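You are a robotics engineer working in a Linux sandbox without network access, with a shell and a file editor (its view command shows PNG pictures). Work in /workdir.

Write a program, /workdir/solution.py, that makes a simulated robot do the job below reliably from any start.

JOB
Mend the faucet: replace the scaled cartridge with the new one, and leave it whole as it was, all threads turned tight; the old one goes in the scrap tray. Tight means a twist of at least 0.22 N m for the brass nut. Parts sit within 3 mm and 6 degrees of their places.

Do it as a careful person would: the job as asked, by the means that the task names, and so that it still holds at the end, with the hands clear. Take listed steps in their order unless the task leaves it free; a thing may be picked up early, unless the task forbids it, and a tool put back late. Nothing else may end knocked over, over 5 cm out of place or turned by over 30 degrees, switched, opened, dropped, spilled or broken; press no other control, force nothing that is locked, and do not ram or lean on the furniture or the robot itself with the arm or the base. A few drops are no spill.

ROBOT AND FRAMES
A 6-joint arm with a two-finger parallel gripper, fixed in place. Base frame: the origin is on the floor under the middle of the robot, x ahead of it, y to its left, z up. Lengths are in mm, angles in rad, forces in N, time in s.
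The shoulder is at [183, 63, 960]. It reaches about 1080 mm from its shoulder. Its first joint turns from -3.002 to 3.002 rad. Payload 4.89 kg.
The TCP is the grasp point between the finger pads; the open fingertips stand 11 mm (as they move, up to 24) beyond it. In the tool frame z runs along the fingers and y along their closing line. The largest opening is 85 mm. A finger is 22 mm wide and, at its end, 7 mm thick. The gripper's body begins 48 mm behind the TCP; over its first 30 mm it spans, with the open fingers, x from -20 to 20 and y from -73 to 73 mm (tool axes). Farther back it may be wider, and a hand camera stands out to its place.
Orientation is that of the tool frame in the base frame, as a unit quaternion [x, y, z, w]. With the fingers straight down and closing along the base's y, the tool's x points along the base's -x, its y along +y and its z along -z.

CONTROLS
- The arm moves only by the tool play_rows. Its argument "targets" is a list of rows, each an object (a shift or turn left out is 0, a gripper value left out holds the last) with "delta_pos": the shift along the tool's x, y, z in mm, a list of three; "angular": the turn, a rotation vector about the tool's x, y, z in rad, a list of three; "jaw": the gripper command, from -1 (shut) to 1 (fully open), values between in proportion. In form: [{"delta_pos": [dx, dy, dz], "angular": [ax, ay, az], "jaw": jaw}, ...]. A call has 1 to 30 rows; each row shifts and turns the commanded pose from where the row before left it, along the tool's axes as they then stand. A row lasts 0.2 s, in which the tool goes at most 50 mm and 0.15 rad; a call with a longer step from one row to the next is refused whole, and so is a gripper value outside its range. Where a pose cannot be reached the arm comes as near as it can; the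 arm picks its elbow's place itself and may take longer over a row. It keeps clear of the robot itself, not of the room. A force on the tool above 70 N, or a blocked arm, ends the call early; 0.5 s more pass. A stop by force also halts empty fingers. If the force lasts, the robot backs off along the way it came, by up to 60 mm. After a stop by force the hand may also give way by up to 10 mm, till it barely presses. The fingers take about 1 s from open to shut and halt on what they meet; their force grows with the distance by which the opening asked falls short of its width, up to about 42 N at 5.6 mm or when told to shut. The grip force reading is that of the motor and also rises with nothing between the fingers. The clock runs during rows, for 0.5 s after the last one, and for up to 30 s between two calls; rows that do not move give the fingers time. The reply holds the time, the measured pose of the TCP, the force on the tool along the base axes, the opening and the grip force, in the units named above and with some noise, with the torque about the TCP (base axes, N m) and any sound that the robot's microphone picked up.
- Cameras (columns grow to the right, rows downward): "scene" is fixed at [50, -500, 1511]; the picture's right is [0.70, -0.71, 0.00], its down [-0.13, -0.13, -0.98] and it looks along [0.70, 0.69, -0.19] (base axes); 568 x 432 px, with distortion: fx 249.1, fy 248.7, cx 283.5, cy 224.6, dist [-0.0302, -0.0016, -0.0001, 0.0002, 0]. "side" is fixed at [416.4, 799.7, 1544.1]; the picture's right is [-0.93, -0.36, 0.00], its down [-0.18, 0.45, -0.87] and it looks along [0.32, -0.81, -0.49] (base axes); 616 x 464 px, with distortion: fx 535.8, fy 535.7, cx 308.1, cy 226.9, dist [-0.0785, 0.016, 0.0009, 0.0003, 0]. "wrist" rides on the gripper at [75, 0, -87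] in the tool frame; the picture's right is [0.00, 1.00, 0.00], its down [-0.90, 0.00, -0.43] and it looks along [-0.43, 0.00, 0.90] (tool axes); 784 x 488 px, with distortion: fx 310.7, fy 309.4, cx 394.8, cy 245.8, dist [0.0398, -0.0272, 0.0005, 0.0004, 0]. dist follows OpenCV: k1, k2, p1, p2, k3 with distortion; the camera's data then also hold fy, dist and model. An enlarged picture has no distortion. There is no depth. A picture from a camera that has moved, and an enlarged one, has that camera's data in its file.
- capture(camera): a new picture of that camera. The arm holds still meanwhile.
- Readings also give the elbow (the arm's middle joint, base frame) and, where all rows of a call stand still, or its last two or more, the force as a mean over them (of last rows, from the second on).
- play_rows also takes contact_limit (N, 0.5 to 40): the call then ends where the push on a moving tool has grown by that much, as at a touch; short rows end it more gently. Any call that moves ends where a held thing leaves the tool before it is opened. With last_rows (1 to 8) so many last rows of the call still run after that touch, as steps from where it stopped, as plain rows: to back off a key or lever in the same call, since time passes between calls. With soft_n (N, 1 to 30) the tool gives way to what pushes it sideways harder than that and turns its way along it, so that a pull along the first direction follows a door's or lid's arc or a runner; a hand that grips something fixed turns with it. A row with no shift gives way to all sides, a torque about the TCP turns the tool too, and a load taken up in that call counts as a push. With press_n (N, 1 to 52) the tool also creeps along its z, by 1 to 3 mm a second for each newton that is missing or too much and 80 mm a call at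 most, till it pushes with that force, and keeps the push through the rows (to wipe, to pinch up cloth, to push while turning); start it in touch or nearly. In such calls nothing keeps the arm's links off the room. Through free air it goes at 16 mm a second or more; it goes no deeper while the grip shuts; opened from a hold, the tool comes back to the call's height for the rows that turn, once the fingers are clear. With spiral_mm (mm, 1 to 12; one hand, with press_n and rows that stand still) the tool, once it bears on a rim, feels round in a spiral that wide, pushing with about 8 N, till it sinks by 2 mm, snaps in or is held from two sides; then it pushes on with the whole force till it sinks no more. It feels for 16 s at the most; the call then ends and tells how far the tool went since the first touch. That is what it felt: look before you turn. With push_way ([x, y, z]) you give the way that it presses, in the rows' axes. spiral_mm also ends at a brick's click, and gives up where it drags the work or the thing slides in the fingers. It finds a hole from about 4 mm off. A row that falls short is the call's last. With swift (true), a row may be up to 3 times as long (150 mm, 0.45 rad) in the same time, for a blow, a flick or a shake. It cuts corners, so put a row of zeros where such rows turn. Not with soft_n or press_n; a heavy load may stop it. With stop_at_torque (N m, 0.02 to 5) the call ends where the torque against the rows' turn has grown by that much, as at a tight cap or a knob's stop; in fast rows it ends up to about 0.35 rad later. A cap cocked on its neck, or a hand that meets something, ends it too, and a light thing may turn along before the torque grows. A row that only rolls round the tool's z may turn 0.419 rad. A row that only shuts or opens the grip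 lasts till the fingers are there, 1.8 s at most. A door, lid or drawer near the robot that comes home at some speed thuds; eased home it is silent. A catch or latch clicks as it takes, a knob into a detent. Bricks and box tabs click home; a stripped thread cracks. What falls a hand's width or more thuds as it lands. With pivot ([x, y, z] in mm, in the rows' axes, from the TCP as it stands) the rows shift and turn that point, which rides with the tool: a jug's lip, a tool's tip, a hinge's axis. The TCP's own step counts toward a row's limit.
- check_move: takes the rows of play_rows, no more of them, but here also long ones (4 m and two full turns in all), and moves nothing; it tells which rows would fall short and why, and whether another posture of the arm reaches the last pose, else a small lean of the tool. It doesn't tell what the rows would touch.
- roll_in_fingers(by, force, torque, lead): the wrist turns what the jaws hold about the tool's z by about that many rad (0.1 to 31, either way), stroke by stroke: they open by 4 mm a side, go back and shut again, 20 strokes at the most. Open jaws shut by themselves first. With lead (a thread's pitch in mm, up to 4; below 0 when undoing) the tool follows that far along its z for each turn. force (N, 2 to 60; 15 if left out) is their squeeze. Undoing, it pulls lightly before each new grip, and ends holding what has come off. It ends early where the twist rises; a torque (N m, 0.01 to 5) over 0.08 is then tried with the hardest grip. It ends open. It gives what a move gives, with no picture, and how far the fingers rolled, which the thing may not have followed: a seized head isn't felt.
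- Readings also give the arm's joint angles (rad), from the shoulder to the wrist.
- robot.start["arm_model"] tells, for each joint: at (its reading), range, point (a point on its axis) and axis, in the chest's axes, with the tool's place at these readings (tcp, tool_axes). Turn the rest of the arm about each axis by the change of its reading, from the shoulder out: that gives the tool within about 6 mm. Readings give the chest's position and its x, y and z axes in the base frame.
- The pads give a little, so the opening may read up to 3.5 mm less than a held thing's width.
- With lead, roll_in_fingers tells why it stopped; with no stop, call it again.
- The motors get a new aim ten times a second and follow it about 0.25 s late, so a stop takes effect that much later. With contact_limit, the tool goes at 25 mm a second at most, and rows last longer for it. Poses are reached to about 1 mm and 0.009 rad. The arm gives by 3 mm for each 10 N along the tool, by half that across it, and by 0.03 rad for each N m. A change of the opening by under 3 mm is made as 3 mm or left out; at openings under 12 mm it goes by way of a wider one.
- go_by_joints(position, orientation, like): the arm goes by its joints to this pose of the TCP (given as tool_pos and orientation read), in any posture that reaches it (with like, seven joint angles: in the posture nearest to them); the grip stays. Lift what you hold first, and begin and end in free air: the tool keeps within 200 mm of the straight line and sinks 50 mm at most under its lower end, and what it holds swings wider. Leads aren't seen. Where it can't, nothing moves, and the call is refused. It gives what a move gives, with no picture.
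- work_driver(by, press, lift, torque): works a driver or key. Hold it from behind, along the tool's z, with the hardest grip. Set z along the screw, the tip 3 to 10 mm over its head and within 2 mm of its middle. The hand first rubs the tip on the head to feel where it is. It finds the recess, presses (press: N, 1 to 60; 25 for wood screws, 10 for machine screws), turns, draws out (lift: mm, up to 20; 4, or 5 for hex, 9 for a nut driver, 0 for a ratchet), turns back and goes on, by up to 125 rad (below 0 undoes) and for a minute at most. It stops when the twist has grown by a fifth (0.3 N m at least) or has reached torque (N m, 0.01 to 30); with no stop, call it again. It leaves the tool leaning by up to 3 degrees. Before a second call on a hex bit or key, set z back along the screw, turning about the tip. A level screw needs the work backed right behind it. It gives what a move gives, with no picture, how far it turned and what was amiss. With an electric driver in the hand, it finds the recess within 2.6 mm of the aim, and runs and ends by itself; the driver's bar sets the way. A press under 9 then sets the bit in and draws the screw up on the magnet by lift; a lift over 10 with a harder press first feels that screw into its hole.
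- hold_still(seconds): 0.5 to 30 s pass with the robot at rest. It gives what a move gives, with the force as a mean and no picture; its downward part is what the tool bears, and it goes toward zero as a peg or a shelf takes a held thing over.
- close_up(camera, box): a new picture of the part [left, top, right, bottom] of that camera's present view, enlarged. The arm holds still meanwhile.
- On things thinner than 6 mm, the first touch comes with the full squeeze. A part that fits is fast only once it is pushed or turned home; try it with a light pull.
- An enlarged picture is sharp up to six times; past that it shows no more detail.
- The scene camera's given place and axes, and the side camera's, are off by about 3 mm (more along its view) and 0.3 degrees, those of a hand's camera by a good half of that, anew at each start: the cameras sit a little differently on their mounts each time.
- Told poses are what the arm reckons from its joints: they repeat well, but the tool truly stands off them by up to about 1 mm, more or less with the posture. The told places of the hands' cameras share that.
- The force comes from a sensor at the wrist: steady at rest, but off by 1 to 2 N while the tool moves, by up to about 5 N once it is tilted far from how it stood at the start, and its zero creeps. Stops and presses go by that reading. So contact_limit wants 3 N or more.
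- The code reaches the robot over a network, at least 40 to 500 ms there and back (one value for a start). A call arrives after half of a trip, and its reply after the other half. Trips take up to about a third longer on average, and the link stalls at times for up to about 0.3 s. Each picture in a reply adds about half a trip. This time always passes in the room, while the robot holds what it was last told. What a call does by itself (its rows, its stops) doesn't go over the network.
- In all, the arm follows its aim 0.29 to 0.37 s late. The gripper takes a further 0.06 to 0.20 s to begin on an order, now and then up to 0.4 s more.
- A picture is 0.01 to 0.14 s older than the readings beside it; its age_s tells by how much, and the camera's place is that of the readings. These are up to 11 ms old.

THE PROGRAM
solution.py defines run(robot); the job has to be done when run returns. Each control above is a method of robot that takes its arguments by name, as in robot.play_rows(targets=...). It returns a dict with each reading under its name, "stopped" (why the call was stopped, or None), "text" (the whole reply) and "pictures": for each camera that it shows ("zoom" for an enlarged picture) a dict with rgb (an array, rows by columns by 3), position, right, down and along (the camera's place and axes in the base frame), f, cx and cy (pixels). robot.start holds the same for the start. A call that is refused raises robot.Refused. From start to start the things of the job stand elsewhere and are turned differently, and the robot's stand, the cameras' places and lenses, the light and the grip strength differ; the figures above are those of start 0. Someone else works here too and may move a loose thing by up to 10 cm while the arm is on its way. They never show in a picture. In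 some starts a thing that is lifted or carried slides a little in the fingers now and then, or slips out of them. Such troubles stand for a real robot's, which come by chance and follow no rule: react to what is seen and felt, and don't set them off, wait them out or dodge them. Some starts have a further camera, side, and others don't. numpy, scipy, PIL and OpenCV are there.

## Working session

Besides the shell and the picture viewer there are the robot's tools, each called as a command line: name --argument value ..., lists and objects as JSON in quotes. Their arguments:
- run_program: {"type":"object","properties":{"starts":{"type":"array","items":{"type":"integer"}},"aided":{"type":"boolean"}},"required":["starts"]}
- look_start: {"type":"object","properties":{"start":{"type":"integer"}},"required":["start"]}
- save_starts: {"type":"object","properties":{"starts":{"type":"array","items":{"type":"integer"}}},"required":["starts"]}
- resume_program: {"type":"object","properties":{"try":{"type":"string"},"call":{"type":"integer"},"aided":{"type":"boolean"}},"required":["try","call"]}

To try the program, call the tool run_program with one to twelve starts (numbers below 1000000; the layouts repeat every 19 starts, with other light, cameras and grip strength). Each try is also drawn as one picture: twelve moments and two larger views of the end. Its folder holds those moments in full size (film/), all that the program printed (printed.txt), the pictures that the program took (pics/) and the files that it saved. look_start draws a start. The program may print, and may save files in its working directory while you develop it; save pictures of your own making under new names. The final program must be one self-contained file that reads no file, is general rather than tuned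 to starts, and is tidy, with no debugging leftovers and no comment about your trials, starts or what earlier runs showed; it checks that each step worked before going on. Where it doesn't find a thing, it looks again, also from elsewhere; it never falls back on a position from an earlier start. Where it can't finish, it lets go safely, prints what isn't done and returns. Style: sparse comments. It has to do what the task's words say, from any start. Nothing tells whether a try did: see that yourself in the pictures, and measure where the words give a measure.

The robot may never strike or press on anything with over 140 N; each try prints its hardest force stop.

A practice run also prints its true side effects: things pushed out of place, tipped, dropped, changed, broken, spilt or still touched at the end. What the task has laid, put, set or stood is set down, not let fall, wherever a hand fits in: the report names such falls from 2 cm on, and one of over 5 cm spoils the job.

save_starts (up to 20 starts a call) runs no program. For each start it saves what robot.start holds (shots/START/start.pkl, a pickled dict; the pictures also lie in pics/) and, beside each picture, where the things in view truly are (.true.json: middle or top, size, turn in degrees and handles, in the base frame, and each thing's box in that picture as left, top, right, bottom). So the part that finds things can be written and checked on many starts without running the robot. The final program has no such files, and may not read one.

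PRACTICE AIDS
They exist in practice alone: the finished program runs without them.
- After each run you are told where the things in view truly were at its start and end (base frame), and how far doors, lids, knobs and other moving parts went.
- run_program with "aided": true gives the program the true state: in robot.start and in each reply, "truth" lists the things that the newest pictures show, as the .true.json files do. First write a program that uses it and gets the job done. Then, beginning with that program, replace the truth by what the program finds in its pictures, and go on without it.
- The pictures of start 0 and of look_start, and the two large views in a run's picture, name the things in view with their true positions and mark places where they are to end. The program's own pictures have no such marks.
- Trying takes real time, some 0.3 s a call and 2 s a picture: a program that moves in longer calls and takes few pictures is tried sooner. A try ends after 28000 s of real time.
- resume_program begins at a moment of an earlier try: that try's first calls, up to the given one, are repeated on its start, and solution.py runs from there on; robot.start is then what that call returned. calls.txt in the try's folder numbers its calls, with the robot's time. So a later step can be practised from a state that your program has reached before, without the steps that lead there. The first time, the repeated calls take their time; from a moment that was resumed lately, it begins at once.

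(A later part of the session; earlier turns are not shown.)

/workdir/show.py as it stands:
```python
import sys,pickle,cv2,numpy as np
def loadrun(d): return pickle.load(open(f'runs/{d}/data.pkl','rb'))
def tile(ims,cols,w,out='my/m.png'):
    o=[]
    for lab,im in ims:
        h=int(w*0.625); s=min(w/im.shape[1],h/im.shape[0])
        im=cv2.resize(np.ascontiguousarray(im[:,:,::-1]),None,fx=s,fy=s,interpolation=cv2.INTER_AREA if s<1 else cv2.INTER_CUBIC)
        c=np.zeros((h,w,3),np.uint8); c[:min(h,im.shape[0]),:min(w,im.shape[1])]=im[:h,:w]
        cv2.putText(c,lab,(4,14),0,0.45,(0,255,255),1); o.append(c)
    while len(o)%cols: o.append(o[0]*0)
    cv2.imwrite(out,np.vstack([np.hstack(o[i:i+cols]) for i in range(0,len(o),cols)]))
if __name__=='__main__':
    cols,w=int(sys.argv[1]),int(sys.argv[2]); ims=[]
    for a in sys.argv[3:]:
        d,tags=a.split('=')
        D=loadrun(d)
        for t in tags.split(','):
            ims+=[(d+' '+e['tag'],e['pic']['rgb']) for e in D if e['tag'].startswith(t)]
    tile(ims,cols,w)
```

```bash
cd /workdir; cat runs/020_start0/log.txt | cut -c1-220 | head -150
```

```text
go t=1.8 p=[491.2, -290.7, 1290.1] yaw=146.1 F=[0.8, 0.2, 0.0] T=[-0.06, 0.12, -0.01] op=85.1 gf=0.0 j6=-0.293 
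go t=4.5 p=[577.9, -47.2, 1290.0] yaw=174.7 F=[1.1, -0.8, -0.3] T=[0.12, 0.12, 0.04] op=85.1 gf=0.1 j6=-0.288 
     TRUE survey1 kitchen faucet [815.0, -5.0, 942.0] -90.0 0 [880.0, 1004.0] rel [-120.    64.9  400.6]
go t=7.8 p=[694.7, -252.8, 1149.7] yaw=158.4 F=[0.7, 0.7, -0.1] T=[-0.12, 0.11, 0.02] op=85.1 gf=0.2 j6=-0.201 
go t=10.4 p=[760.0, -48.1, 1120.2] yaw=164.5 F=[0.6, 0.0, -0.7] T=[-0.01, 0.07, -0.01] op=85.1 gf=0.0 j6=0.01 
     TRUE lever0 scrap tray [800.0, 245.0, 894.0] 0.0 0 [880.0, 908.0] rel [ 41.2 292.9 226.2]
go t=15.6 p=[814.7, -70.1, 1080.4] yaw=15.2 F=[0.4, 0.5, 0.0] T=[-0.09, 0.06, 0.03] op=85.1 gf=0.0 j6=2.604 
go t=19.4 p=[814.5, -70.3, 1080.6] yaw=107.2 F=[0.1, 0.4, -0.3] T=[-0.06, 0.02, 0.02] op=85.1 gf=0.1 j6=0.998 
go t=23.3 p=[814.5, -70.3, 1080.6] yaw=195.9 F=[0.2, 0.2, 0.0] T=[-0.05, 0.01, 0.01] op=85.1 gf=0.1 j6=-0.548 
go t=27.1 p=[814.5, -70.2, 1080.6] yaw=285.0 F=[0.5, -0.1, -0.5] T=[0.0, 0.08, 0.0] op=85.1 gf=0.0 j6=-2.103 
go t=29.9 p=[814.8, -70.1, 1072.5] yaw=270.1 F=[0.5, 0.2, 0.4] T=[-0.05, 0.07, 0.02] op=0.0 gf=34.0 j6=-1.845 ['mean force: [0.46, 0.03, 0.09]']
touchtop t=32.4 p=[815.0, -70.5, 1065.6] yaw=270.1 F=[0.5, -0.5, 0.7] T=[0.04, 0.06, 0.02] op=0.0 gf=32.0 j6=-1.843 ['stopped in row 8: the force on the tool changed by as much as was asked; the commanded pos']
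go t=34.2 p=[815.5, -69.6, 1074.9] yaw=270.1 F=[0.1, 0.2, -0.6] T=[-0.05, 0.03, -0.01] op=70.3 gf=0.0 j6=-1.843 ['mean force: [0.3, 0.14, -0.17]']
faucet lever (-60, -330)
brass nut (10, -130)
faucet dome (0, -230)
go t=35.8 p=[815.1, -70.1, 1040.2] yaw=270.1 F=[0.3, 0.4, 0.0] T=[-0.07, 0.04, 0.03] op=70.3 gf=0.0 j6=-1.843 
jaw0 t=38.4 p=[815.0, -70.2, 1040.2] yaw=270.1 F=[0.1, 0.0, 0.0] T=[-0.01, 0.01, 0.02] op=39.9 gf=40.5 j6=-1.843 ['mean force: [0.03, 0.26, 0.07]']
pull t=40.6 p=[815.0, -70.2, 1040.2] yaw=270.1 F=[-0.7, 0.3, -6.0] T=[-0.06, 0.0, 0.02] op=39.9 gf=40.4 j6=-1.843 ['mean force: [-0.4, 0.16, -5.18]']
pull t=42.4 p=[815.0, -70.2, 1040.2] yaw=270.1 F=[-2.1, 0.2, -14.8] T=[-0.03, -0.01, 0.04] op=39.9 gf=40.3 j6=-1.843 ['mean force: [-1.63, 0.21, -13.99]']
pull t=44.1 p=[815.3, -70.1, 1044.6] yaw=270.1 F=[-1.2, 0.1, -13.4] T=[-0.03, 0.05, 0.01] op=39.9 gf=40.6 j6=-1.843 ['mean force: [-0.93, 0.21, -13.25]', 'heard: pop']
jaw36.5 t=47.2 p=[815.3, -70.1, 1044.6] yaw=270.1 F=[0.1, 0.4, -0.4] T=[-0.08, 0.05, 0.0] op=39.9 gf=21.9 j6=-1.843 ['mean force: [-0.04, 0.26, -0.44]']
go t=48.6 p=[815.4, -70.1, 1065.1] yaw=270.1 F=[0.2, 0.5, -0.8] T=[-0.09, 0.04, 0.0] op=39.9 gf=22.3 j6=-1.843 
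     TRUE up:faucet lever brass nut [815.0, -70.0, 987.0] -90.0 0 [976.0, 999.0] rel [-0.2  0.7 78.1]
     TRUE up:faucet lever faucet lever [815.0, -37.0, 1059.0] -90.0 0 [1040.0, 1077.0] rel [-33.1   0.4   6.1]
go t=53.4 p=[753.9, -399.4, 1065.3] yaw=140.7 F=[-0.3, 0.4, -0.6] T=[-0.06, -0.01, 0.01] op=39.9 gf=22.2 j6=-0.003 
go t=55.4 p=[754.9, -400.2, 922.9] yaw=140.2 F=[0.1, 0.5, -1.0] T=[-0.08, 0.04, 0.05] op=39.9 gf=21.8 j6=0.003 
     TRUE down:faucet lever faucet lever [780.0, -421.0, 917.0] 140.0 0 [898.0, 935.0] rel [-32.6   0.1   5.9]
set t=59.1 p=[755.3, -400.3, 904.7] yaw=140.2 F=[0.7, 0.2, 0.2] T=[-0.04, 0.11, 0.01] op=39.9 gf=22.2 j6=0.003 ['stopped in row 12: the force on the tool changed by as much as was asked; the commanded po']
jaw62 t=60.6 p=[755.3, -400.3, 904.7] yaw=140.2 F=[0.5, 0.3, 0.0] T=[-0.05, 0.09, 0.01] op=62.4 gf=0.1 j6=0.003 ['mean force: [0.6, 0.16, 0.13]']
go t=62.0 p=[754.5, -399.4, 946.4] yaw=140.2 F=[0.2, 0.2, -0.1] T=[-0.03, 0.03, -0.01] op=85.1 gf=0.1 j6=0.003 
     TRUE parked:faucet lever faucet lever [781.0, -422.0, 898.0] 140.0 0 [880.0, 917.0] rel [-34.7  -0.5  48.5]
go t=64.0 p=[754.7, -399.4, 1069.0] yaw=140.2 F=[0.2, 0.4, -0.1] T=[-0.07, 0.04, 0.0] op=85.1 gf=0.0 j6=0.003 
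go t=66.6 p=[813.8, -69.5, 1068.8] yaw=164.7 F=[0.6, 0.4, -0.3] T=[-0.06, 0.08, 0.0] op=85.1 gf=0.0 j6=-0.002 
go t=68.8 p=[814.2, -69.6, 999.7] yaw=164.7 F=[0.6, 0.8, 0.2] T=[-0.14, 0.09, 0.02] op=85.1 gf=0.0 j6=-0.002 
jaw50.5 t=71.2 p=[814.2, -69.6, 999.9] yaw=164.7 F=[1.0, 0.8, 0.3] T=[-0.12, 0.15, 0.02] op=54.5 gf=24.0 j6=-0.002 ['mean force: [0.83, 0.59, 0.09]']
go t=74.0 p=[814.3, -69.7, 1065.4] yaw=164.7 F=[0.9, 0.1, 0.0] T=[-0.02, 0.15, -0.01] op=54.5 gf=23.6 j6=-0.002 
     TRUE up:faucet dome faucet dome [815.0, -70.0, 1055.0] -90.0 0 [1039.0, 1072.0] rel [-0.8 -0.1 10.4]
go t=77.0 p=[814.0, -299.8, 1065.2] yaw=148.8 F=[0.2, 0.6, -0.6] T=[-0.1, 0.06, 0.01] op=54.5 gf=23.4 j6=0.002 
go t=79.0 p=[815.0, -300.1, 923.2] yaw=148.8 F=[0.3, 0.3, -0.6] T=[-0.04, 0.04, 0.01] op=54.5 gf=24.0 j6=-0.002 
     TRUE down:faucet dome faucet dome [816.0, -301.0, 913.0] -106.0 0 [897.0, 930.0] rel [-1.3 -0.3 10.2]
set t=82.6 p=[815.4, -300.3, 905.7] yaw=148.9 F=[0.5, 0.3, 0.3] T=[-0.05, 0.04, 0.03] op=54.5 gf=24.0 j6=-0.002 ['stopped in row 12: the force on the tool changed by as much as was asked; the commanded po']
jaw77 t=84.2 p=[815.4, -300.3, 905.8] yaw=148.9 F=[0.2, 0.4, 0.1] T=[-0.05, 0.03, 0.03] op=77.5 gf=0.1 j6=-0.002 ['mean force: [0.41, 0.32, 0.12]']
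go t=85.6 p=[814.8, -299.3, 952.1] yaw=148.9 F=[0.1, 0.3, -0.3] T=[-0.06, 0.03, -0.01] op=85.1 gf=0.0 j6=0.002 
     TRUE parked:faucet dome faucet dome [816.0, -301.0, 896.0] -106.0 0 [880.0, 912.0] rel [-2.1 -0.6 56.1]
go t=87.6 p=[814.8, -299.1, 1059.8] yaw=148.9 F=[0.7, 0.7, -0.2] T=[-0.11, 0.13, 0.0] op=85.1 gf=0.1 j6=0.002 
go t=89.8 p=[815.1, -69.0, 1058.9] yaw=164.5 F=[0.4, 0.2, 0.6] T=[-0.03, 0.05, 0.02] op=85.1 gf=0.0 j6=0.003 
go t=95.0 p=[815.3, -69.5, 1000.2] yaw=14.8 F=[0.7, 0.4, 0.1] T=[-0.05, 0.11, 0.03] op=60.4 gf=0.2 j6=2.613 
jaw0 t=97.3 p=[815.6, -70.2, 1000.8] yaw=15.1 F=[4.2, -2.1, 0.3] T=[0.6, 0.37, 0.05] op=46.5 gf=40.8 j6=2.609 ['mean force: [2.65, -1.56, 0.28]']
undo t=104.2 p=[814.8, -70.8, 1002.0] yaw=252.2 F=[-0.7, -3.2, -2.1] T=[0.22, 0.19, -0.02] op=46.5 gf=40.6 j6=-1.531 
undo t=107.2 p=[815.3, -70.6, 1002.3] yaw=315.6 F=[-0.2, -4.5, -3.5] T=[-0.22, 0.05, 0.0] op=46.5 gf=41.0 j6=-2.634 ['mean force: [-0.04, -3.8, -3.46]']
tug t=109.2 p=[815.3, -70.7, 1002.3] yaw=315.6 F=[0.7, -2.5, -11.5] T=[-0.04, -0.22, 0.06] op=46.5 gf=41.2 j6=-2.635 ['mean force: [0.2, -3.95, -10.9]']
     TRUE undo brass nut [815.0, -70.0, 989.0] -150.0 0 [977.0, 1001.0] rel [-0.8 -0.3 13.3]
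go t=110.8 p=[815.3, -70.6, 1002.3] yaw=315.6 F=[-1.4, -4.2, -0.1] T=[-0.26, 0.04, 0.02] op=46.5 gf=41.7 j6=-2.634 
jaw58 t=112.8 p=[815.3, -70.6, 1002.3] yaw=315.6 F=[0.5, 0.2, -0.1] T=[-0.04, 0.08, 0.02] op=57.8 gf=0.1 j6=-2.635 ['mean force: [0.33, 0.15, 0.0]']
roll t=116.5 p=[815.5, -69.3, 1001.8] yaw=15.2 F=[0.6, 0.3, 0.4] T=[-0.05, 0.1, 0.02] op=57.8 gf=0.1 j6=2.606 
jaw0 t=118.9 p=[815.5, -70.3, 1002.3] yaw=15.3 F=[3.1, -0.2, 0.5] T=[-0.58, 0.09, 0.06] op=46.5 gf=41.0 j6=2.604 ['mean force: [2.65, -1.6, 0.16]']
undo t=125.9 p=[814.9, -71.1, 1003.2] yaw=252.2 F=[0.5, -3.9, -4.3] T=[0.02, 0.04, -0.03] op=46.5 gf=41.0 j6=-1.529 
undo t=128.8 p=[815.4, -70.8, 1003.7] yaw=315.1 F=[0.4, -2.5, -4.6] T=[-0.1, 0.01, -0.01] op=46.5 gf=41.1 j6=-2.628 ['mean force: [0.24, -2.65, -4.93]']
tug t=130.8 p=[815.4, -70.8, 1003.7] yaw=315.1 F=[0.5, -3.1, -12.3] T=[-0.08, -0.14, -0.03] op=46.5 gf=41.6 j6=-2.628 ['mean force: [0.48, -3.1, -12.01]']
     TRUE undo brass nut [815.0, -70.0, 991.0] 150.0 0 [979.0, 1002.0] rel [-0.8 -0.3 12.7]
go t=132.4 p=[815.4, -70.8, 1003.7] yaw=315.2 F=[-0.5, -2.9, -1.4] T=[-0.02, 0.0, -0.01] op=46.5 gf=40.9 j6=-2.628 
jaw58 t=134.0 p=[815.4, -69.5, 1003.8] yaw=315.2 F=[0.3, 0.4, -0.3] T=[-0.05, 0.07, 0.0] op=57.8 gf=0.0 j6=-2.627 ['mean force: [0.17, -0.36, -0.48]']
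roll t=137.7 p=[815.4, -69.5, 1003.8] yaw=14.9 F=[0.9, 0.0, 0.2] T=[-0.02, 0.14, 0.01] op=57.8 gf=0.1 j6=2.613 
jaw0 t=140.1 p=[815.7, -69.9, 1003.6] yaw=15.1 F=[3.6, -2.2, 0.3] T=[-0.01, 0.13, 0.03] op=46.5 gf=41.2 j6=2.609 ['mean force: [2.69, -1.77, 0.18]']
undo t=147.1 p=[814.7, -71.2, 1005.1] yaw=251.6 F=[0.9, -2.9, -2.0] T=[-0.06, 0.12, -0.02] op=46.5 gf=40.7 j6=-1.522 
undo t=150.0 p=[815.5, -70.8, 1005.7] yaw=315.0 F=[1.2, -2.3, -3.5] T=[-0.22, 0.15, -0.03] op=46.5 gf=40.8 j6=-2.625 ['mean force: [1.27, -2.24, -3.72]']
tug t=152.0 p=[815.5, -70.8, 1005.7] yaw=315.0 F=[1.6, -2.5, -9.4] T=[-0.25, 0.08, -0.03] op=46.5 gf=40.5 j6=-2.625 ['mean force: [1.44, -2.55, -9.25]']
     TRUE undo brass nut [815.0, -70.0, 992.0] 90.0 0 [981.0, 1004.0] rel [-0.9 -0.3 13.7]
go t=153.7 p=[815.5, -70.8, 1005.7] yaw=315.0 F=[0.6, -2.1, 1.3] T=[-0.21, 0.2, -0.03] op=46.5 gf=41.1 j6=-2.625 
jaw58 t=155.2 p=[815.6, -69.5, 1004.8] yaw=315.0 F=[0.3, 0.1, -0.1] T=[-0.01, 0.05, 0.01] op=57.8 gf=0.0 j6=-2.623 ['mean force: [0.43, -0.49, 0.19]']
roll t=159.0 p=[815.6, -69.4, 1004.8] yaw=14.7 F=[0.0, 0.3, -0.2] T=[-0.05, 0.02, 0.03] op=57.8 gf=0.1 j6=2.615 
jaw0 t=161.2 p=[815.8, -70.2, 1004.8] yaw=14.8 F=[2.9, -1.3, -0.5] T=[-0.09, 0.08, 0.04] op=46.5 gf=41.1 j6=2.613 ['mean force: [2.09, -1.26, -0.25]']
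undo t=168.2 p=[815.2, -70.8, 1007.7] yaw=251.4 F=[-1.0, -1.6, -0.6] T=[-0.09, 0.23, 0.01] op=46.5 gf=41.6 j6=-1.517 
undo t=171.1 p=[815.6, -69.7, 1008.5] yaw=314.7 F=[0.3, -0.4, -0.6] T=[0.0, 0.01, 0.02] op=46.5 gf=41.4 j6=-2.62 ['mean force: [0.67, -1.46, -0.62]']
tug t=173.1 p=[815.5, -69.4, 1012.3] yaw=314.6 F=[0.5, -0.3, -0.9] T=[0.05, 0.08, 0.03] op=46.5 gf=41.3 j6=-2.618 ['mean force: [0.48, -0.3, -0.73]']
     TRUE undo brass nut [815.0, -69.0, 999.0] 30.0 0 [988.0, 1011.0] rel [-0.7  0.1 13.3]
jaw43 t=175.3 p=[815.5, -69.4, 1012.1] yaw=314.6 F=[0.3, -0.2, -0.7] T=[0.03, 0.04, 0.03] op=46.5 gf=21.9 j6=-2.618 ['mean force: [0.47, -0.35, -0.73]']
go t=177.5 p=[815.5, -69.7, 1063.7] yaw=314.6 F=[0.4, 0.3, -1.0] T=[-0.05, 0.05, 0.01] op=46.5 gf=21.4 j6=-2.618 
     TRUE up:brass nut brass nut [815.0, -69.0, 1051.0] 30.0 0 [1039.0, 1063.0] rel [-0.9 -0.1 12.7]
go t=182.9 p=[824.7, -199.8, 1064.3] yaw=155.2 F=[0.7, 0.4, -0.4] T=[-0.07, 0.1, 0.02] op=46.5 gf=21.7 j6=0.005 
go t=184.9 p=[823.8, -199.6, 921.9] yaw=155.3 F=[0.2, 0.6, -0.5] T=[-0.08, 0.05, 0.04] op=46.5 gf=21.1 j6=0.003 
     TRUE down:brass nut brass nut [824.0, -200.0, 910.0] -129.0 0 [898.0, 921.0] rel [-0.3 -0.3 11.9]
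set t=188.6 p=[824.6, -200.2, 904.1] yaw=155.3 F=[0.9, -0.2, 0.5] T=[0.02, 0.1, 0.02] op=46.5 gf=21.8 j6=0.003 ['stopped in row 12: the force on the tool changed by as much as was asked; the commanded po']
jaw69 t=190.4 p=[824.6, -200.1, 904.2] yaw=155.3 F=[0.5, 0.2, 0.2] T=[-0.02, 0.09, 0.02] op=68.6 gf=0.1 j6=0.003 ['mean force: [0.71, 0.03, 0.3]']
go t=191.7 p=[825.0, -199.4, 943.0] yaw=155.3 F=[0.4, -0.1, -0.4] T=[0.0, 0.07, 0.01] op=84.8 gf=0.0 j6=0.007 
     TRUE parked:brass nut brass nut [825.0, -200.0, 892.0] -129.0 0 [880.0, 903.0] rel [-0.4 -0.2 51. ]
go t=193.8 p=[825.0, -199.8, 1064.8] yaw=155.3 F=[0.6, -0.4, -0.7] T=[0.05, 0.1, 0.0] op=84.8 gf=0.1 j6=0.007 
go t=195.4 p=[815.1, -69.4, 1065.1] yaw=164.7 F=[0.8, -0.2, -0.4] T=[0.03, 0.13, 0.03] op=84.8 gf=0.0 j6=-0.002 
go t=197.7 p=[814.8, -69.4, 1019.6] yaw=164.7 F=[0.5, 0.6, 0.4] T=[-0.07, 0.09, 0.04] op=45.9 gf=0.1 j6=-0.002 
jaw0 t=199.4 p=[814.7, -69.7, 1020.0] yaw=164.5 F=[-0.1, -1.1, 0.7] T=[-0.06, 0.04, -0.12] op=23.8 gf=42.0 j6=0.002 ['mean force: [0.38, -0.36, 0.54]']
pull t=202.7 p=[815.5, -69.8, 1029.8] yaw=164.7 F=[-0.4, 0.1, -13.8] T=[-0.05, 0.13, 0.0] op=23.8 gf=41.8 j6=-0.002 ['mean force: [-0.25, 0.21, -13.63]']
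jaw20.5 t=203.8 p=[815.4, -70.0, 1029.9] yaw=164.8 F=[-1.3, -0.1, -12.7] T=[-0.18, 0.2, 0.02] op=23.8 gf=21.7 j6=-0.005 ['mean force: [-0.92, 0.04, -13.04]']
go t=205.8 p=[815.1, -69.5, 1074.3] yaw=164.7 F=[0.2, -0.3, -0.7] T=[0.03, 0.06, 0.01] op=23.8 gf=22.1 j6=-0.005 
     TRUE up:scaled cartridge scaled cartridge [815.0, -69.0, 1049.0] -89.0 0 [1012.0, 1086.0] rel [ 0.3  0.3 25.3]
go t=209.4 p=[800.1, 245.3, 1074.1] yaw=188.4 F=[0.2, 0.5, -0.3] T=[-0.06, 0.04, 0.01] op=23.8 gf=21.8 j6=0.0 
     TRUE tray scaled cartridge [801.0, 245.0, 1049.0] -66.0 0 [1012.0, 1087.0] rel [-0.8 -0.5 25.1]
go t=211.1 p=[800.3, 245.1, 1074.1] yaw=188.4 F=[0.5, 0.3, -0.1] T=[-0.02, 0.1, 0.02] op=23.8 gf=22.1 j6=0.0 
go t=213.0 p=[799.9, 244.5, 963.9] yaw=188.4 F=[0.3, 0.3, -0.6] T=[-0.05, 0.07, 0.04] op=23.8 gf=22.0 j6=0.002 
     TRUE down:scaled cartridge scaled cartridge [800.0, 245.0, 939.0] -66.0 0 [902.0, 976.0] rel [-0.2  0.5 24.9]
set t=216.7 p=[799.9, 244.4, 945.9] yaw=188.4 F=[0.6, 0.4, 0.5] T=[-0.03, 0.06, 0.03] op=23.8 gf=22.4 j6=0.002 ['stopped in row 12: the force on the tool changed by as much as was asked; the commanded po']
jaw46 t=218.2 p=[799.9, 244.3, 945.9] yaw=188.4 F=[0.5, 0.0, 0.3] T=[0.0, 0.09, 0.04] op=45.5 gf=0.0 j6=0.002 ['mean force: [0.45, 0.21, 0.37]']
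go t=219.8 p=[799.6, 245.0, 998.6] yaw=188.4 F=[0.3, -0.4, 0.6] T=[0.07, 0.07, 0.01] op=85.1 gf=0.1 j6=0.0 
     TRUE parked:scaled cartridge scaled cartridge [800.0, 244.0, 921.0] -66.0 0 [884.0, 958.0] rel [ 0.2 -1.2 77.6]
go t=221.6 p=[800.2, 244.9, 1060.3] yaw=188.4 F=[0.6, 0.2, 0.0] T=[-0.03, 0.08, 0.02] op=85.1 gf=0.1 j6=0.0 
go t=225.1 p=[815.1, -68.8, 1059.7] yaw=164.6 F=[0.2, 0.2, 0.1] T=[-0.03, 0.04, 0.0] op=85.1 gf=0.1 j6=0.002 
go t=227.6 p=[737.9, -241.6, 1059.3] yaw=149.6 F=[0.1, 0.7, 0.0] T=[-0.09, 0.04, 0.03] op=85.1 gf=0.1 j6=0.0 
go t=229.8 p=[738.6, -242.0, 994.1] yaw=149.7 F=[0.4, 0.3, 0.0] T=[-0.05, 0.07, 0.03] op=85.1 gf=0.0 j6=0.0 
go t=232.0 p=[738.4, -242.1, 941.8] yaw=149.7 F=[0.4, -0.2, -0.3] T=[0.04, 0.06, 0.05] op=46.5 gf=0.1 j6=0.0 
jaw20.5 t=234.6 p=[738.4, -242.1, 942.0] yaw=149.7 F=[0.4, -0.1, 0.1] T=[0.02, 0.06, 0.04] op=24.1 gf=20.4 j6=0.0 ['mean force: [0.28, -0.16, 0.01]']
go t=237.1 p=[738.2, -242.4, 1065.1] yaw=149.7 F=[-0.1, 0.3, -0.9] T=[-0.04, 0.0, 0.01] op=24.1 gf=20.1 j6=-0.002 
go t=239.4 p=[815.0, -69.9, 1065.2] yaw=164.7 F=[-0.2, 0.2, -0.6] T=[-0.03, -0.03, 0.02] op=24.1 gf=19.8 j6=-0.002 
go t=241.0 p=[815.1, -70.0, 1057.4] yaw=164.6 F=[0.6, 0.1, -0.7] T=[-0.01, 0.08, 0.03] op=24.1 gf=19.7 j6=-0.002 
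     TRUE over:new cartridge new cartridge [814.0, -70.0, 1032.0] 70.0 0 [995.0, 1069.0] rel [ 1.1 -0.2 25.4]
jaw0 t=242.8 p=[815.0, -69.9, 1057.3] yaw=164.6 F=[0.6, 0.3, -0.9] T=[-0.04, 0.09, 0.03] op=24.1 gf=40.8 j6=-0.002 ['mean force: [0.48, 0.17, -0.85]']
ins t=247.0 p=[815.5, -70.4, 1039.1] yaw=164.6 F=[-0.6, 0.0, 11.6] T=[0.04, 0.0, 0.04] op=24.1 gf=40.0 j6=-0.002 ['mean force: [-0.31, 0.16, 11.58]']
ins t=251.8 p=[816.4, -70.5, 1018.4] yaw=164.7 F=[1.3, -0.1, 0.8] T=[-0.11, 0.14, 0.02] op=24.1 gf=40.6 j6=-0.003 ['stopped in row 18: the force on the tool changed by as much as was asked; the commanded po']
     TRUE in:new cartridge new cartridge [816.0, -70.0, 995.0] 70.0 0 [958.0, 1032.0] rel [ 0.8  0.4 23.4]
jaw46 t=253.9 p=[814.8, -70.1, 1018.1] yaw=164.4 F=[0.2, 0.1, 0.0] T=[0.0, 0.03, 0.02] op=46.5 gf=0.2 j6=0.0 ['mean force: [0.36, 0.07, -0.18]']
go t=255.7 p=[814.1, -69.7, 1064.5] yaw=164.4 F=[0.0, -0.4, -0.1] T=[0.05, 0.0, 0.01] op=46.5 gf=0.1 j6=0.002 
jaw0 t=257.4 p=[814.2, -69.7, 1064.4] yaw=164.4 F=[-0.3, -0.4, -0.1] T=[0.07, -0.04, 0.02] op=0.0 gf=33.7 j6=0.002 ['mean force: [-0.09, -0.35, -0.29]']
touchstem t=260.1 p=[814.5, -69.8, 1056.1] yaw=164.4 F=[0.3, 0.9, 1.0] T=[-0.11, 0.03, 0.04] op=0.0 gf=34.1 j6=0.002 ['stopped in row 10: the force on the tool changed by as much as was asked; the commanded po']
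go t=261.9 p=[814.8, -70.0, 1064.7] yaw=164.5 F=[0.6, 0.8, -0.2] T=[-0.11, 0.1, 0.02] op=84.8 gf=0.2 j6=0.0 ['mean force: [0.44, 0.74, -0.04]']
go t=264.8 p=[825.1, -199.1, 1060.0] yaw=156.0 F=[0.2, 0.2, -0.5] T=[-0.03, 0.05, 0.03] op=84.8 gf=0.0 j6=-0.005 
go t=267.3 p=[825.0, -200.0, 942.9] yaw=156.0 F=[0.8, -0.1, -0.1] T=[0.02, 0.14, 0.04] op=84.8 gf=0.0 j6=-0.007 
go t=269.3 p=[824.9, -200.1, 905.2] yaw=156.0 F=[0.1, 0.7, 0.3] T=[-0.1, 0.01, 0.05] op=68.6 gf=0.1 j6=-0.007 
jaw43.5 t=270.9 p=[824.9, -200.1, 905.4] yaw=156.0 F=[0.2, 0.5, 0.3] T=[-0.05, 0.0, 0.06] op=46.5 gf=20.5 j6=-0.007 ['mean force: [0.14, 0.42, 0.27]']
go t=273.6 p=[825.2, -200.4, 1064.9] yaw=156.0 F=[0.1, -0.1, -0.3] T=[0.02, 0.02, 0.0] op=46.5 gf=20.3 j6=-0.007 
go t=278.6 p=[815.3, -69.6, 1065.7] yaw=314.5 F=[0.3, 0.3, -1.0] T=[-0.03, 0.06, 0.02] op=46.5 gf=19.4 j6=-2.616 
go t=279.9 p=[815.2, -70.2, 1061.4] yaw=314.4 F=[-0.2, 0.5, -0.5] T=[-0.07, -0.02, 0.04] op=46.5 gf=20.3 j6=-2.615 
     TRUE over:brass nut brass nut [815.0, -70.0, 1047.0] 29.0 0 [1036.0, 1059.0] rel [-0.3 -0.1 14.4]
nut on t=285.5 p=[815.5, -70.5, 1007.3] yaw=314.4 F=[0.3, -0.2, 0.8] T=[-0.06, -0.03, 0.02] op=46.5 gf=20.6 j6=-2.615 ['stopped in row 21: the force on the tool changed by as much as was asked; the commanded po']
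     TRUE in:brass nut brass nut [815.0, -70.0, 993.0] 29.0 0 [982.0, 1005.0] rel [-0.8 -0.1 14.3]
jaw58 t=287.7 p=[815.1, -70.1, 1007.2] yaw=314.5 F=[0.2, 0.4, 0.1] T=[-0.05, 0.03, 0.03] op=58.1 gf=0.0 j6=-2.618 ['mean force: [0.27, 0.26, 0.17]']
go t=288.8 p=[814.4, -69.4, 1007.3] yaw=314.5 F=[0.2, -0.4, 0.4] T=[0.06, 0.03, 0.03] op=58.1 gf=0.0 j6=-2.616 
jaw0 t=291.2 p=[814.3, -69.6, 1007.4] yaw=314.7 F=[0.4, -0.2, 0.3] T=[0.03, 0.06, 0.01] op=46.5 gf=41.7 j6=-2.621 ['mean force: [0.31, -0.35, 0.4]']
screw t=298.2 p=[814.7, -71.5, 1005.9] yaw=77.7 F=[1.9, -3.9, 3.3] T=[-0.28, 0.09, 0.06] op=46.5 gf=40.8 j6=1.515 
screw t=301.2 p=[813.8, -70.7, 1005.7] yaw=14.8 F=[-0.9, -2.0, 4.2] T=[-0.24, -0.1, 0.06] op=46.5 gf=40.6 j6=2.611 ['mean force: [-0.4, -2.06, 3.45]']
jaw58 t=302.7 p=[814.5, -69.7, 1003.0] yaw=14.6 F=[0.4, -0.4, 0.1] T=[0.06, 0.06, 0.03] op=57.8 gf=0.1 j6=2.613 ['mean force: [0.13, -0.53, 0.88]']
roll t=306.4 p=[814.5, -69.5, 1003.4] yaw=314.9 F=[0.8, 0.6, -0.1] T=[-0.07, 0.13, 0.03] op=57.8 gf=0.0 j6=-2.627 
go t=307.6 p=[814.5, -69.3, 1005.7] yaw=314.8 F=[0.0, 0.4, 0.1] T=[-0.05, 0.0, 0.01] op=57.8 gf=0.1 j6=-2.625 
jaw0 t=309.8 p=[814.3, -69.5, 1005.7] yaw=314.8 F=[0.2, 0.2, 0.0] T=[-0.04, 0.03, 0.01] op=46.5 gf=41.5 j6=-2.625 ['mean force: [0.17, 0.16, 0.12]']
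screw t=316.8 p=[814.7, -71.4, 1004.1] yaw=77.7 F=[2.8, -4.9, 0.4] T=[-0.24, 0.04, 0.06] op=46.5 gf=41.0 j6=1.517 
screw t=319.7 p=[814.3, -70.6, 1004.0] yaw=14.4 F=[-1.0, -2.1, 1.0] T=[-0.33, -0.14, 0.07] op=46.5 gf=41.5 j6=2.618 ['mean force: [0.15, -2.62, 0.73]']
jaw58 t=321.3 p=[814.8, -69.6, 1005.4] yaw=14.8 F=[0.2, 0.4, 0.1] T=[-0.06, 0.04, 0.03] op=57.8 gf=0.0 j6=2.611 ['mean force: [0.19, -0.33, -0.7]']
roll t=325.1 p=[814.1, -70.0, 1005.8] yaw=314.8 F=[-0.2, -0.1, 0.0] T=[0.01, -0.02, 0.02] op=57.8 gf=0.0 j6=-2.627 
go t=326.2 p=[814.2, -69.8, 1005.7] yaw=314.7 F=[-0.1, -0.1, 0.1] T=[0.01, 0.01, 0.02] op=57.8 gf=0.0 j6=-2.625 ['mean force: [-0.19, -0.02, 0.06]']
jaw0 t=328.7 p=[814.3, -69.7, 1005.8] yaw=314.6 F=[0.0, 0.0, -0.1] T=[0.01, 0.01, 0.01] op=46.5 gf=41.4 j6=-2.623 ['mean force: [-0.06, -0.02, 0.17]']
screw t=335.6 p=[814.8, -71.3, 1004.3] yaw=77.3 F=[2.6, -3.3, 5.6] T=[0.04, 0.38, 0.06] op=46.5 gf=41.2 j6=1.522 
screw t=338.6 p=[814.0, -70.6, 1004.0] yaw=14.0 F=[-0.7, -1.4, 3.8] T=[-0.16, 0.21, 0.07] op=46.5 gf=41.5 j6=2.623 ['mean force: [-0.61, -1.99, 4.5]']
```

```bash
cd /workdir; python3 show.py 3 620 020_start0=survey,slab,zone,lever0,on:,seat,end; cat runs/020_start0/log.txt | cut -c1-200 | sed -n 150,260p
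```

```text
screw t=338.6 p=[814.0, -70.6, 1004.0] yaw=14.0 F=[-0.7, -1.4, 3.8] T=[-0.16, 0.21, 0.07] op=46.5 gf=41.5 j6=2.623 ['mean force: [-0.61, -1.99, 4.5]']
jaw58 t=340.6 p=[814.0, -70.7, 1004.0] yaw=14.0 F=[-0.1, -0.1, 0.0] T=[0.02, -0.01, 0.02] op=57.8 gf=0.1 j6=2.625 ['mean force: [-0.01, -0.1, 0.18]']
roll t=344.3 p=[814.5, -69.7, 1001.7] yaw=314.7 F=[0.2, -0.2, 0.3] T=[0.03, 0.03, 0.03] op=57.8 gf=0.1 j6=-2.621 
go t=345.5 p=[814.5, -69.7, 1001.5] yaw=314.6 F=[0.4, -0.1, 0.2] T=[0.01, 0.05, 0.03] op=57.8 gf=0.0 j6=-2.62 ['mean force: [0.23, 0.02, 0.22]']
jaw0 t=347.9 p=[814.4, -69.8, 1001.7] yaw=314.6 F=[-0.7, 0.6, -0.4] T=[0.42, -0.34, 0.03] op=46.5 gf=41.1 j6=-2.62 ['mean force: [0.28, 0.0, 0.4]']
screw t=352.5 p=[815.7, -70.4, 1000.7] yaw=188.1 F=[6.2, -1.1, -0.1] T=[0.26, -0.18, 0.01] op=46.5 gf=41.3 j6=-0.412 ['mean force: [5.56, 0.26, -0.13]']
tight t=359.7 p=[815.5, -70.9, 1000.6] yaw=136.7 F=[8.1, -2.7, 0.0] T=[-0.04, -0.28, 0.06] op=46.5 gf=41.1 j6=0.485 
tight t=361.8 p=[815.4, -70.9, 1000.6] yaw=129.3 F=[1.4, -0.9, 0.5] T=[-0.02, 0.46, -0.34] op=46.5 gf=41.0 j6=0.614 ['stopped in row 6: the torque grew by the amount asked; the commanded pose is now t
still t=363.3 p=[815.4, -70.9, 1000.6] yaw=129.7 F=[-0.7, -0.1, 1.8] T=[0.2, 0.24, -0.24] op=46.5 gf=41.4 j6=0.607 ['mean force: [0.2, -0.27, 0.88]']
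step t=364.7 p=[815.4, -70.9, 1000.6] yaw=129.2 F=[-1.4, -1.0, 0.5] T=[0.52, -0.55, 0.35] op=46.5 gf=40.9 j6=0.616 
still t=365.9 p=[815.4, -70.9, 1000.5] yaw=128.9 F=[-2.1, -0.7, 1.7] T=[0.49, -0.34, -0.02] op=46.5 gf=40.7 j6=0.621 ['mean force: [0.07, -0.47, 1.23]']
still t=367.0 p=[815.4, -70.9, 1000.5] yaw=128.8 F=[-2.3, -0.5, 2.5] T=[0.28, 0.02, -0.18] op=46.5 gf=41.0 j6=0.623 ['mean force: [-0.05, -0.22, 1.16]']
step t=368.4 p=[815.4, -70.9, 1000.5] yaw=127.9 F=[-0.4, -0.2, 1.9] T=[-0.08, 0.51, 0.19] op=46.5 gf=40.9 j6=0.639 
still t=369.5 p=[815.4, -70.9, 1000.4] yaw=127.6 F=[2.6, -0.3, 0.4] T=[-0.17, -0.01, 0.45] op=46.5 gf=40.8 j6=0.644 ['mean force: [0.41, -0.39, 0.93]']
still t=370.7 p=[815.4, -70.9, 1000.4] yaw=127.5 F=[1.0, 0.1, 0.8] T=[-0.32, 0.76, 0.0] op=46.5 gf=41.0 j6=0.648 ['mean force: [0.39, -0.34, 0.83]']
step t=372.0 p=[815.4, -70.9, 1000.4] yaw=126.7 F=[1.8, -0.2, 0.6] T=[-0.3, 0.67, 0.36] op=46.5 gf=41.1 j6=0.66 
still t=373.2 p=[815.4, -70.9, 1000.3] yaw=126.3 F=[-1.6, -0.5, 1.2] T=[0.38, -0.28, 0.23] op=46.5 gf=40.7 j6=0.668 ['mean force: [0.48, -0.48, 1.15]']
still t=374.3 p=[815.4, -70.9, 1000.3] yaw=126.1 F=[2.6, -0.5, 0.1] T=[-0.12, 0.07, 0.43] op=46.5 gf=40.6 j6=0.67 ['mean force: [0.61, -0.25, 0.89]']
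step t=375.9 p=[815.4, -70.9, 1000.2] yaw=125.2 F=[0.7, -0.6, -0.3] T=[0.14, -0.56, 0.69] op=46.5 gf=41.0 j6=0.686 
still t=377.0 p=[815.4, -70.9, 1000.3] yaw=125.0 F=[-2.5, 0.3, -0.4] T=[0.12, 0.13, 0.23] op=46.5 gf=40.8 j6=0.691 ['mean force: [-0.11, 0.04, 0.06]']
still t=378.1 p=[815.4, -70.9, 1000.3] yaw=124.8 F=[-2.9, 1.0, 0.3] T=[-0.07, 0.41, 0.08] op=46.5 gf=41.6 j6=0.695 ['mean force: [-0.46, 0.47, 0.19]']
step t=379.5 p=[815.3, -70.9, 1000.3] yaw=124.1 F=[2.2, 0.3, 0.2] T=[-0.3, 0.46, 0.62] op=46.5 gf=41.1 j6=0.705 
still t=380.7 p=[815.3, -71.0, 1000.3] yaw=123.8 F=[-0.5, 0.0, 0.0] T=[0.16, -0.77, 0.55] op=46.5 gf=40.7 j6=0.71 ['mean force: [-0.3, 0.27, 0.89]']
still t=381.8 p=[815.3, -71.0, 1000.2] yaw=123.7 F=[-0.9, 0.6, 1.9] T=[-0.11, 0.68, 0.22] op=46.5 gf=41.0 j6=0.714 ['mean force: [-0.17, 0.16, 0.51]']
jaw70 t=383.4 p=[815.4, -70.9, 1000.6] yaw=122.8 F=[0.1, -0.1, -0.1] T=[0.02, 0.02, 0.03] op=71.0 gf=0.0 j6=0.728 ['mean force: [0.13, -0.07, -0.42]']
go t=384.9 p=[814.3, -70.2, 1059.9] yaw=122.8 F=[-0.1, 0.1, -0.4] T=[0.0, -0.01, 0.02] op=85.1 gf=0.1 j6=0.73 
     TRUE on:brass nut brass nut [815.0, -70.0, 987.0] 20.0 0 [976.0, 999.0] rel [-0.1  0.8 72.9]
go t=387.6 p=[818.0, -301.1, 1059.6] yaw=149.1 F=[0.5, -0.2, 0.1] T=[0.03, 0.09, 0.02] op=85.1 gf=0.0 j6=-0.007 
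go t=389.1 p=[817.6, -300.5, 951.6] yaw=149.1 F=[0.2, 0.4, -0.1] T=[-0.04, 0.03, 0.03] op=85.1 gf=0.1 j6=-0.003 
go t=391.3 p=[817.2, -301.3, 906.4] yaw=149.1 F=[-0.2, 0.3, 0.0] T=[-0.03, -0.03, 0.04] op=77.2 gf=0.0 j6=-0.005 
jaw51.5 t=393.8 p=[817.2, -301.3, 906.5] yaw=149.1 F=[0.0, -0.8, 2.2] T=[0.07, -0.01, 0.04] op=54.5 gf=20.6 j6=-0.005 ['mean force: [-0.06, 0.15, 1.35]']
go t=396.4 p=[816.7, -301.0, 1065.4] yaw=149.1 F=[-0.1, 0.1, -0.9] T=[0.0, -0.01, 0.01] op=54.5 gf=20.4 j6=-0.005 
go t=398.9 p=[815.3, -69.5, 1064.9] yaw=164.5 F=[0.1, -0.3, -0.3] T=[0.05, 0.01, 0.04] op=54.5 gf=19.5 j6=0.002 
go t=400.1 p=[815.2, -69.8, 1061.7] yaw=164.5 F=[0.3, 0.2, -0.5] T=[-0.03, 0.06, 0.03] op=54.5 gf=19.9 j6=0.002 
     TRUE over:faucet dome faucet dome [814.0, -69.0, 1051.0] -91.0 0 [1035.0, 1067.0] rel [ 1.3  0.5 10.7]
dome on t=406.0 p=[815.6, -70.2, 1000.7] yaw=164.5 F=[0.5, 0.1, 1.2] T=[-0.03, -0.01, 0.03] op=54.5 gf=20.3 j6=0.002 ['stopped in row 23: the force on the tool changed by as much as was asked; the com
     TRUE in:faucet dome faucet dome [814.0, -70.0, 990.0] -91.0 0 [974.0, 1006.0] rel [ 1.6 -0.2 10.7]
jaw85 t=408.1 p=[815.6, -70.1, 1000.8] yaw=164.5 F=[0.1, 0.0, 0.6] T=[-0.01, 0.04, 0.04] op=85.1 gf=0.1 j6=0.002 ['mean force: [0.13, 0.16, 0.57]']
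go t=409.6 p=[814.0, -69.8, 1059.7] yaw=164.5 F=[0.5, -0.1, -0.7] T=[0.01, 0.08, 0.01] op=85.1 gf=0.1 j6=0.002 
go t=413.5 p=[756.8, -399.7, 1060.4] yaw=140.2 F=[0.3, 0.4, -0.2] T=[-0.05, 0.06, 0.02] op=85.1 gf=0.0 j6=0.007 
go t=416.0 p=[756.0, -400.9, 946.4] yaw=140.2 F=[0.8, 0.1, -0.5] T=[0.0, 0.11, 0.04] op=85.1 gf=0.0 j6=0.003 
go t=418.0 p=[755.6, -400.6, 905.2] yaw=140.2 F=[0.1, 0.4, 0.4] T=[-0.05, 0.03, 0.06] op=62.4 gf=0.0 j6=0.003 
jaw36.5 t=420.2 p=[755.4, -400.4, 905.1] yaw=140.2 F=[0.4, 0.4, 0.0] T=[-0.07, 0.07, 0.05] op=39.9 gf=19.7 j6=0.003 ['mean force: [0.23, 0.37, 0.24]']
go t=422.9 p=[755.1, -399.8, 1065.1] yaw=140.2 F=[0.4, 0.1, -0.7] T=[-0.01, 0.11, 0.0] op=39.9 gf=20.1 j6=0.005 
go t=427.2 p=[814.8, -70.1, 1064.3] yaw=269.9 F=[0.8, -0.2, -0.5] T=[0.02, 0.13, 0.02] op=39.9 gf=20.2 j6=-1.838 
go t=428.4 p=[815.5, -69.9, 1060.9] yaw=269.8 F=[0.4, 0.3, -0.7] T=[-0.04, 0.07, 0.03] op=39.9 gf=20.7 j6=-1.836 
     TRUE over:faucet lever faucet lever [816.0, -37.0, 1054.0] -90.0 0 [1035.0, 1073.0] rel [-32.9  -0.4   6.8]
lever on t=432.3 p=[815.2, -69.7, 1041.7] yaw=269.8 F=[0.0, 0.5, 0.6] T=[-0.03, 0.08, 0.03] op=39.9 gf=19.8 j6=-1.836 ['stopped in row 13: the force on the tool changed by as much as was asked; the co
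jaw0 t=433.7 p=[815.2, -69.7, 1041.7] yaw=269.8 F=[0.2, 0.4, -0.1] T=[-0.04, 0.08, 0.04] op=39.9 gf=40.7 j6=-1.836 ['mean force: [0.37, 0.45, 0.24]']
push t=435.4 p=[815.2, -69.7, 1041.6] yaw=269.8 F=[0.8, 0.4, 3.7] T=[-0.1, 0.09, 0.04] op=39.9 gf=40.5 j6=-1.838 ['mean force: [0.82, 0.24, 3.96]']
push t=437.2 p=[815.2, -69.7, 1041.6] yaw=269.8 F=[0.6, 0.4, 7.4] T=[-0.09, 0.1, 0.03] op=39.9 gf=40.5 j6=-1.838 ['mean force: [0.56, 0.41, 7.48]']
push t=439.0 p=[815.3, -69.7, 1041.5] yaw=269.8 F=[0.5, 0.4, 11.4] T=[-0.08, 0.13, 0.03] op=39.9 gf=40.1 j6=-1.836 ['mean force: [0.38, 0.52, 10.99]']
push t=440.7 p=[815.3, -69.7, 1041.4] yaw=269.8 F=[-0.3, 0.4, 14.7] T=[-0.05, 0.12, 0.03] op=39.9 gf=40.8 j6=-1.836 ['mean force: [-0.1, 0.62, 14.7]']
push t=442.5 p=[815.3, -69.7, 1041.3] yaw=269.8 F=[-0.9, 0.6, 18.0] T=[-0.05, 0.11, 0.03] op=39.9 gf=40.4 j6=-1.838 ['mean force: [-0.65, 0.7, 18.07]']
push t=444.2 p=[814.9, -69.6, 1040.5] yaw=269.8 F=[-1.7, 1.1, 20.5] T=[-0.05, 0.26, 0.05] op=39.9 gf=40.3 j6=-1.836 ['mean force: [-1.84, 1.02, 20.31]', 'heard: snap']
go t=445.4 p=[814.9, -69.6, 1040.5] yaw=269.8 F=[0.6, 0.3, -0.5] T=[-0.11, -0.04, 0.03] op=39.9 gf=40.9 j6=-1.838 
jaw70 t=447.2 p=[814.9, -69.6, 1040.5] yaw=269.8 F=[0.8, 0.2, 0.0] T=[-0.02, 0.12, 0.04] op=70.0 gf=0.1 j6=-1.838 ['mean force: [0.65, 0.35, -0.06]']
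go t=448.7 p=[815.0, -70.1, 1075.0] yaw=269.8 F=[0.5, 0.2, -0.1] T=[-0.03, 0.09, 0.02] op=70.0 gf=0.0 j6=-1.838 
jaw0 t=450.9 p=[814.9, -69.9, 1075.1] yaw=269.8 F=[0.3, 0.4, -0.1] T=[-0.05, 0.07, 0.03] op=0.0 gf=31.7 j6=-1.838 ['mean force: [0.64, 0.37, -0.19]']
touchtop t=453.8 p=[815.2, -70.1, 1065.3] yaw=269.8 F=[0.5, 0.1, 0.3] T=[0.0, 0.07, 0.04] op=0.0 gf=31.7 j6=-1.838 ['stopped in row 10: the force on the tool changed by as much as was asked; the comma
go t=455.5 p=[815.3, -70.2, 1085.1] yaw=269.8 F=[0.6, 0.4, -0.5] T=[-0.03, 0.09, 0.03] op=84.8 gf=0.1 j6=-1.836 ['mean force: [0.22, 0.3, -0.25]']
     TRUE end faucet lever [815.0, -36.0, 1034.0] -90.0 0 [1015.0, 1052.0] rel [-34.2   0.1  51.1]
go t=458.0 p=[622.3, -17.3, 1150.5] yaw=269.8 F=[0.3, -0.2, 0.1] T=[0.05, 0.07, 0.01] op=84.8 gf=0.0 j6=-1.838 
```

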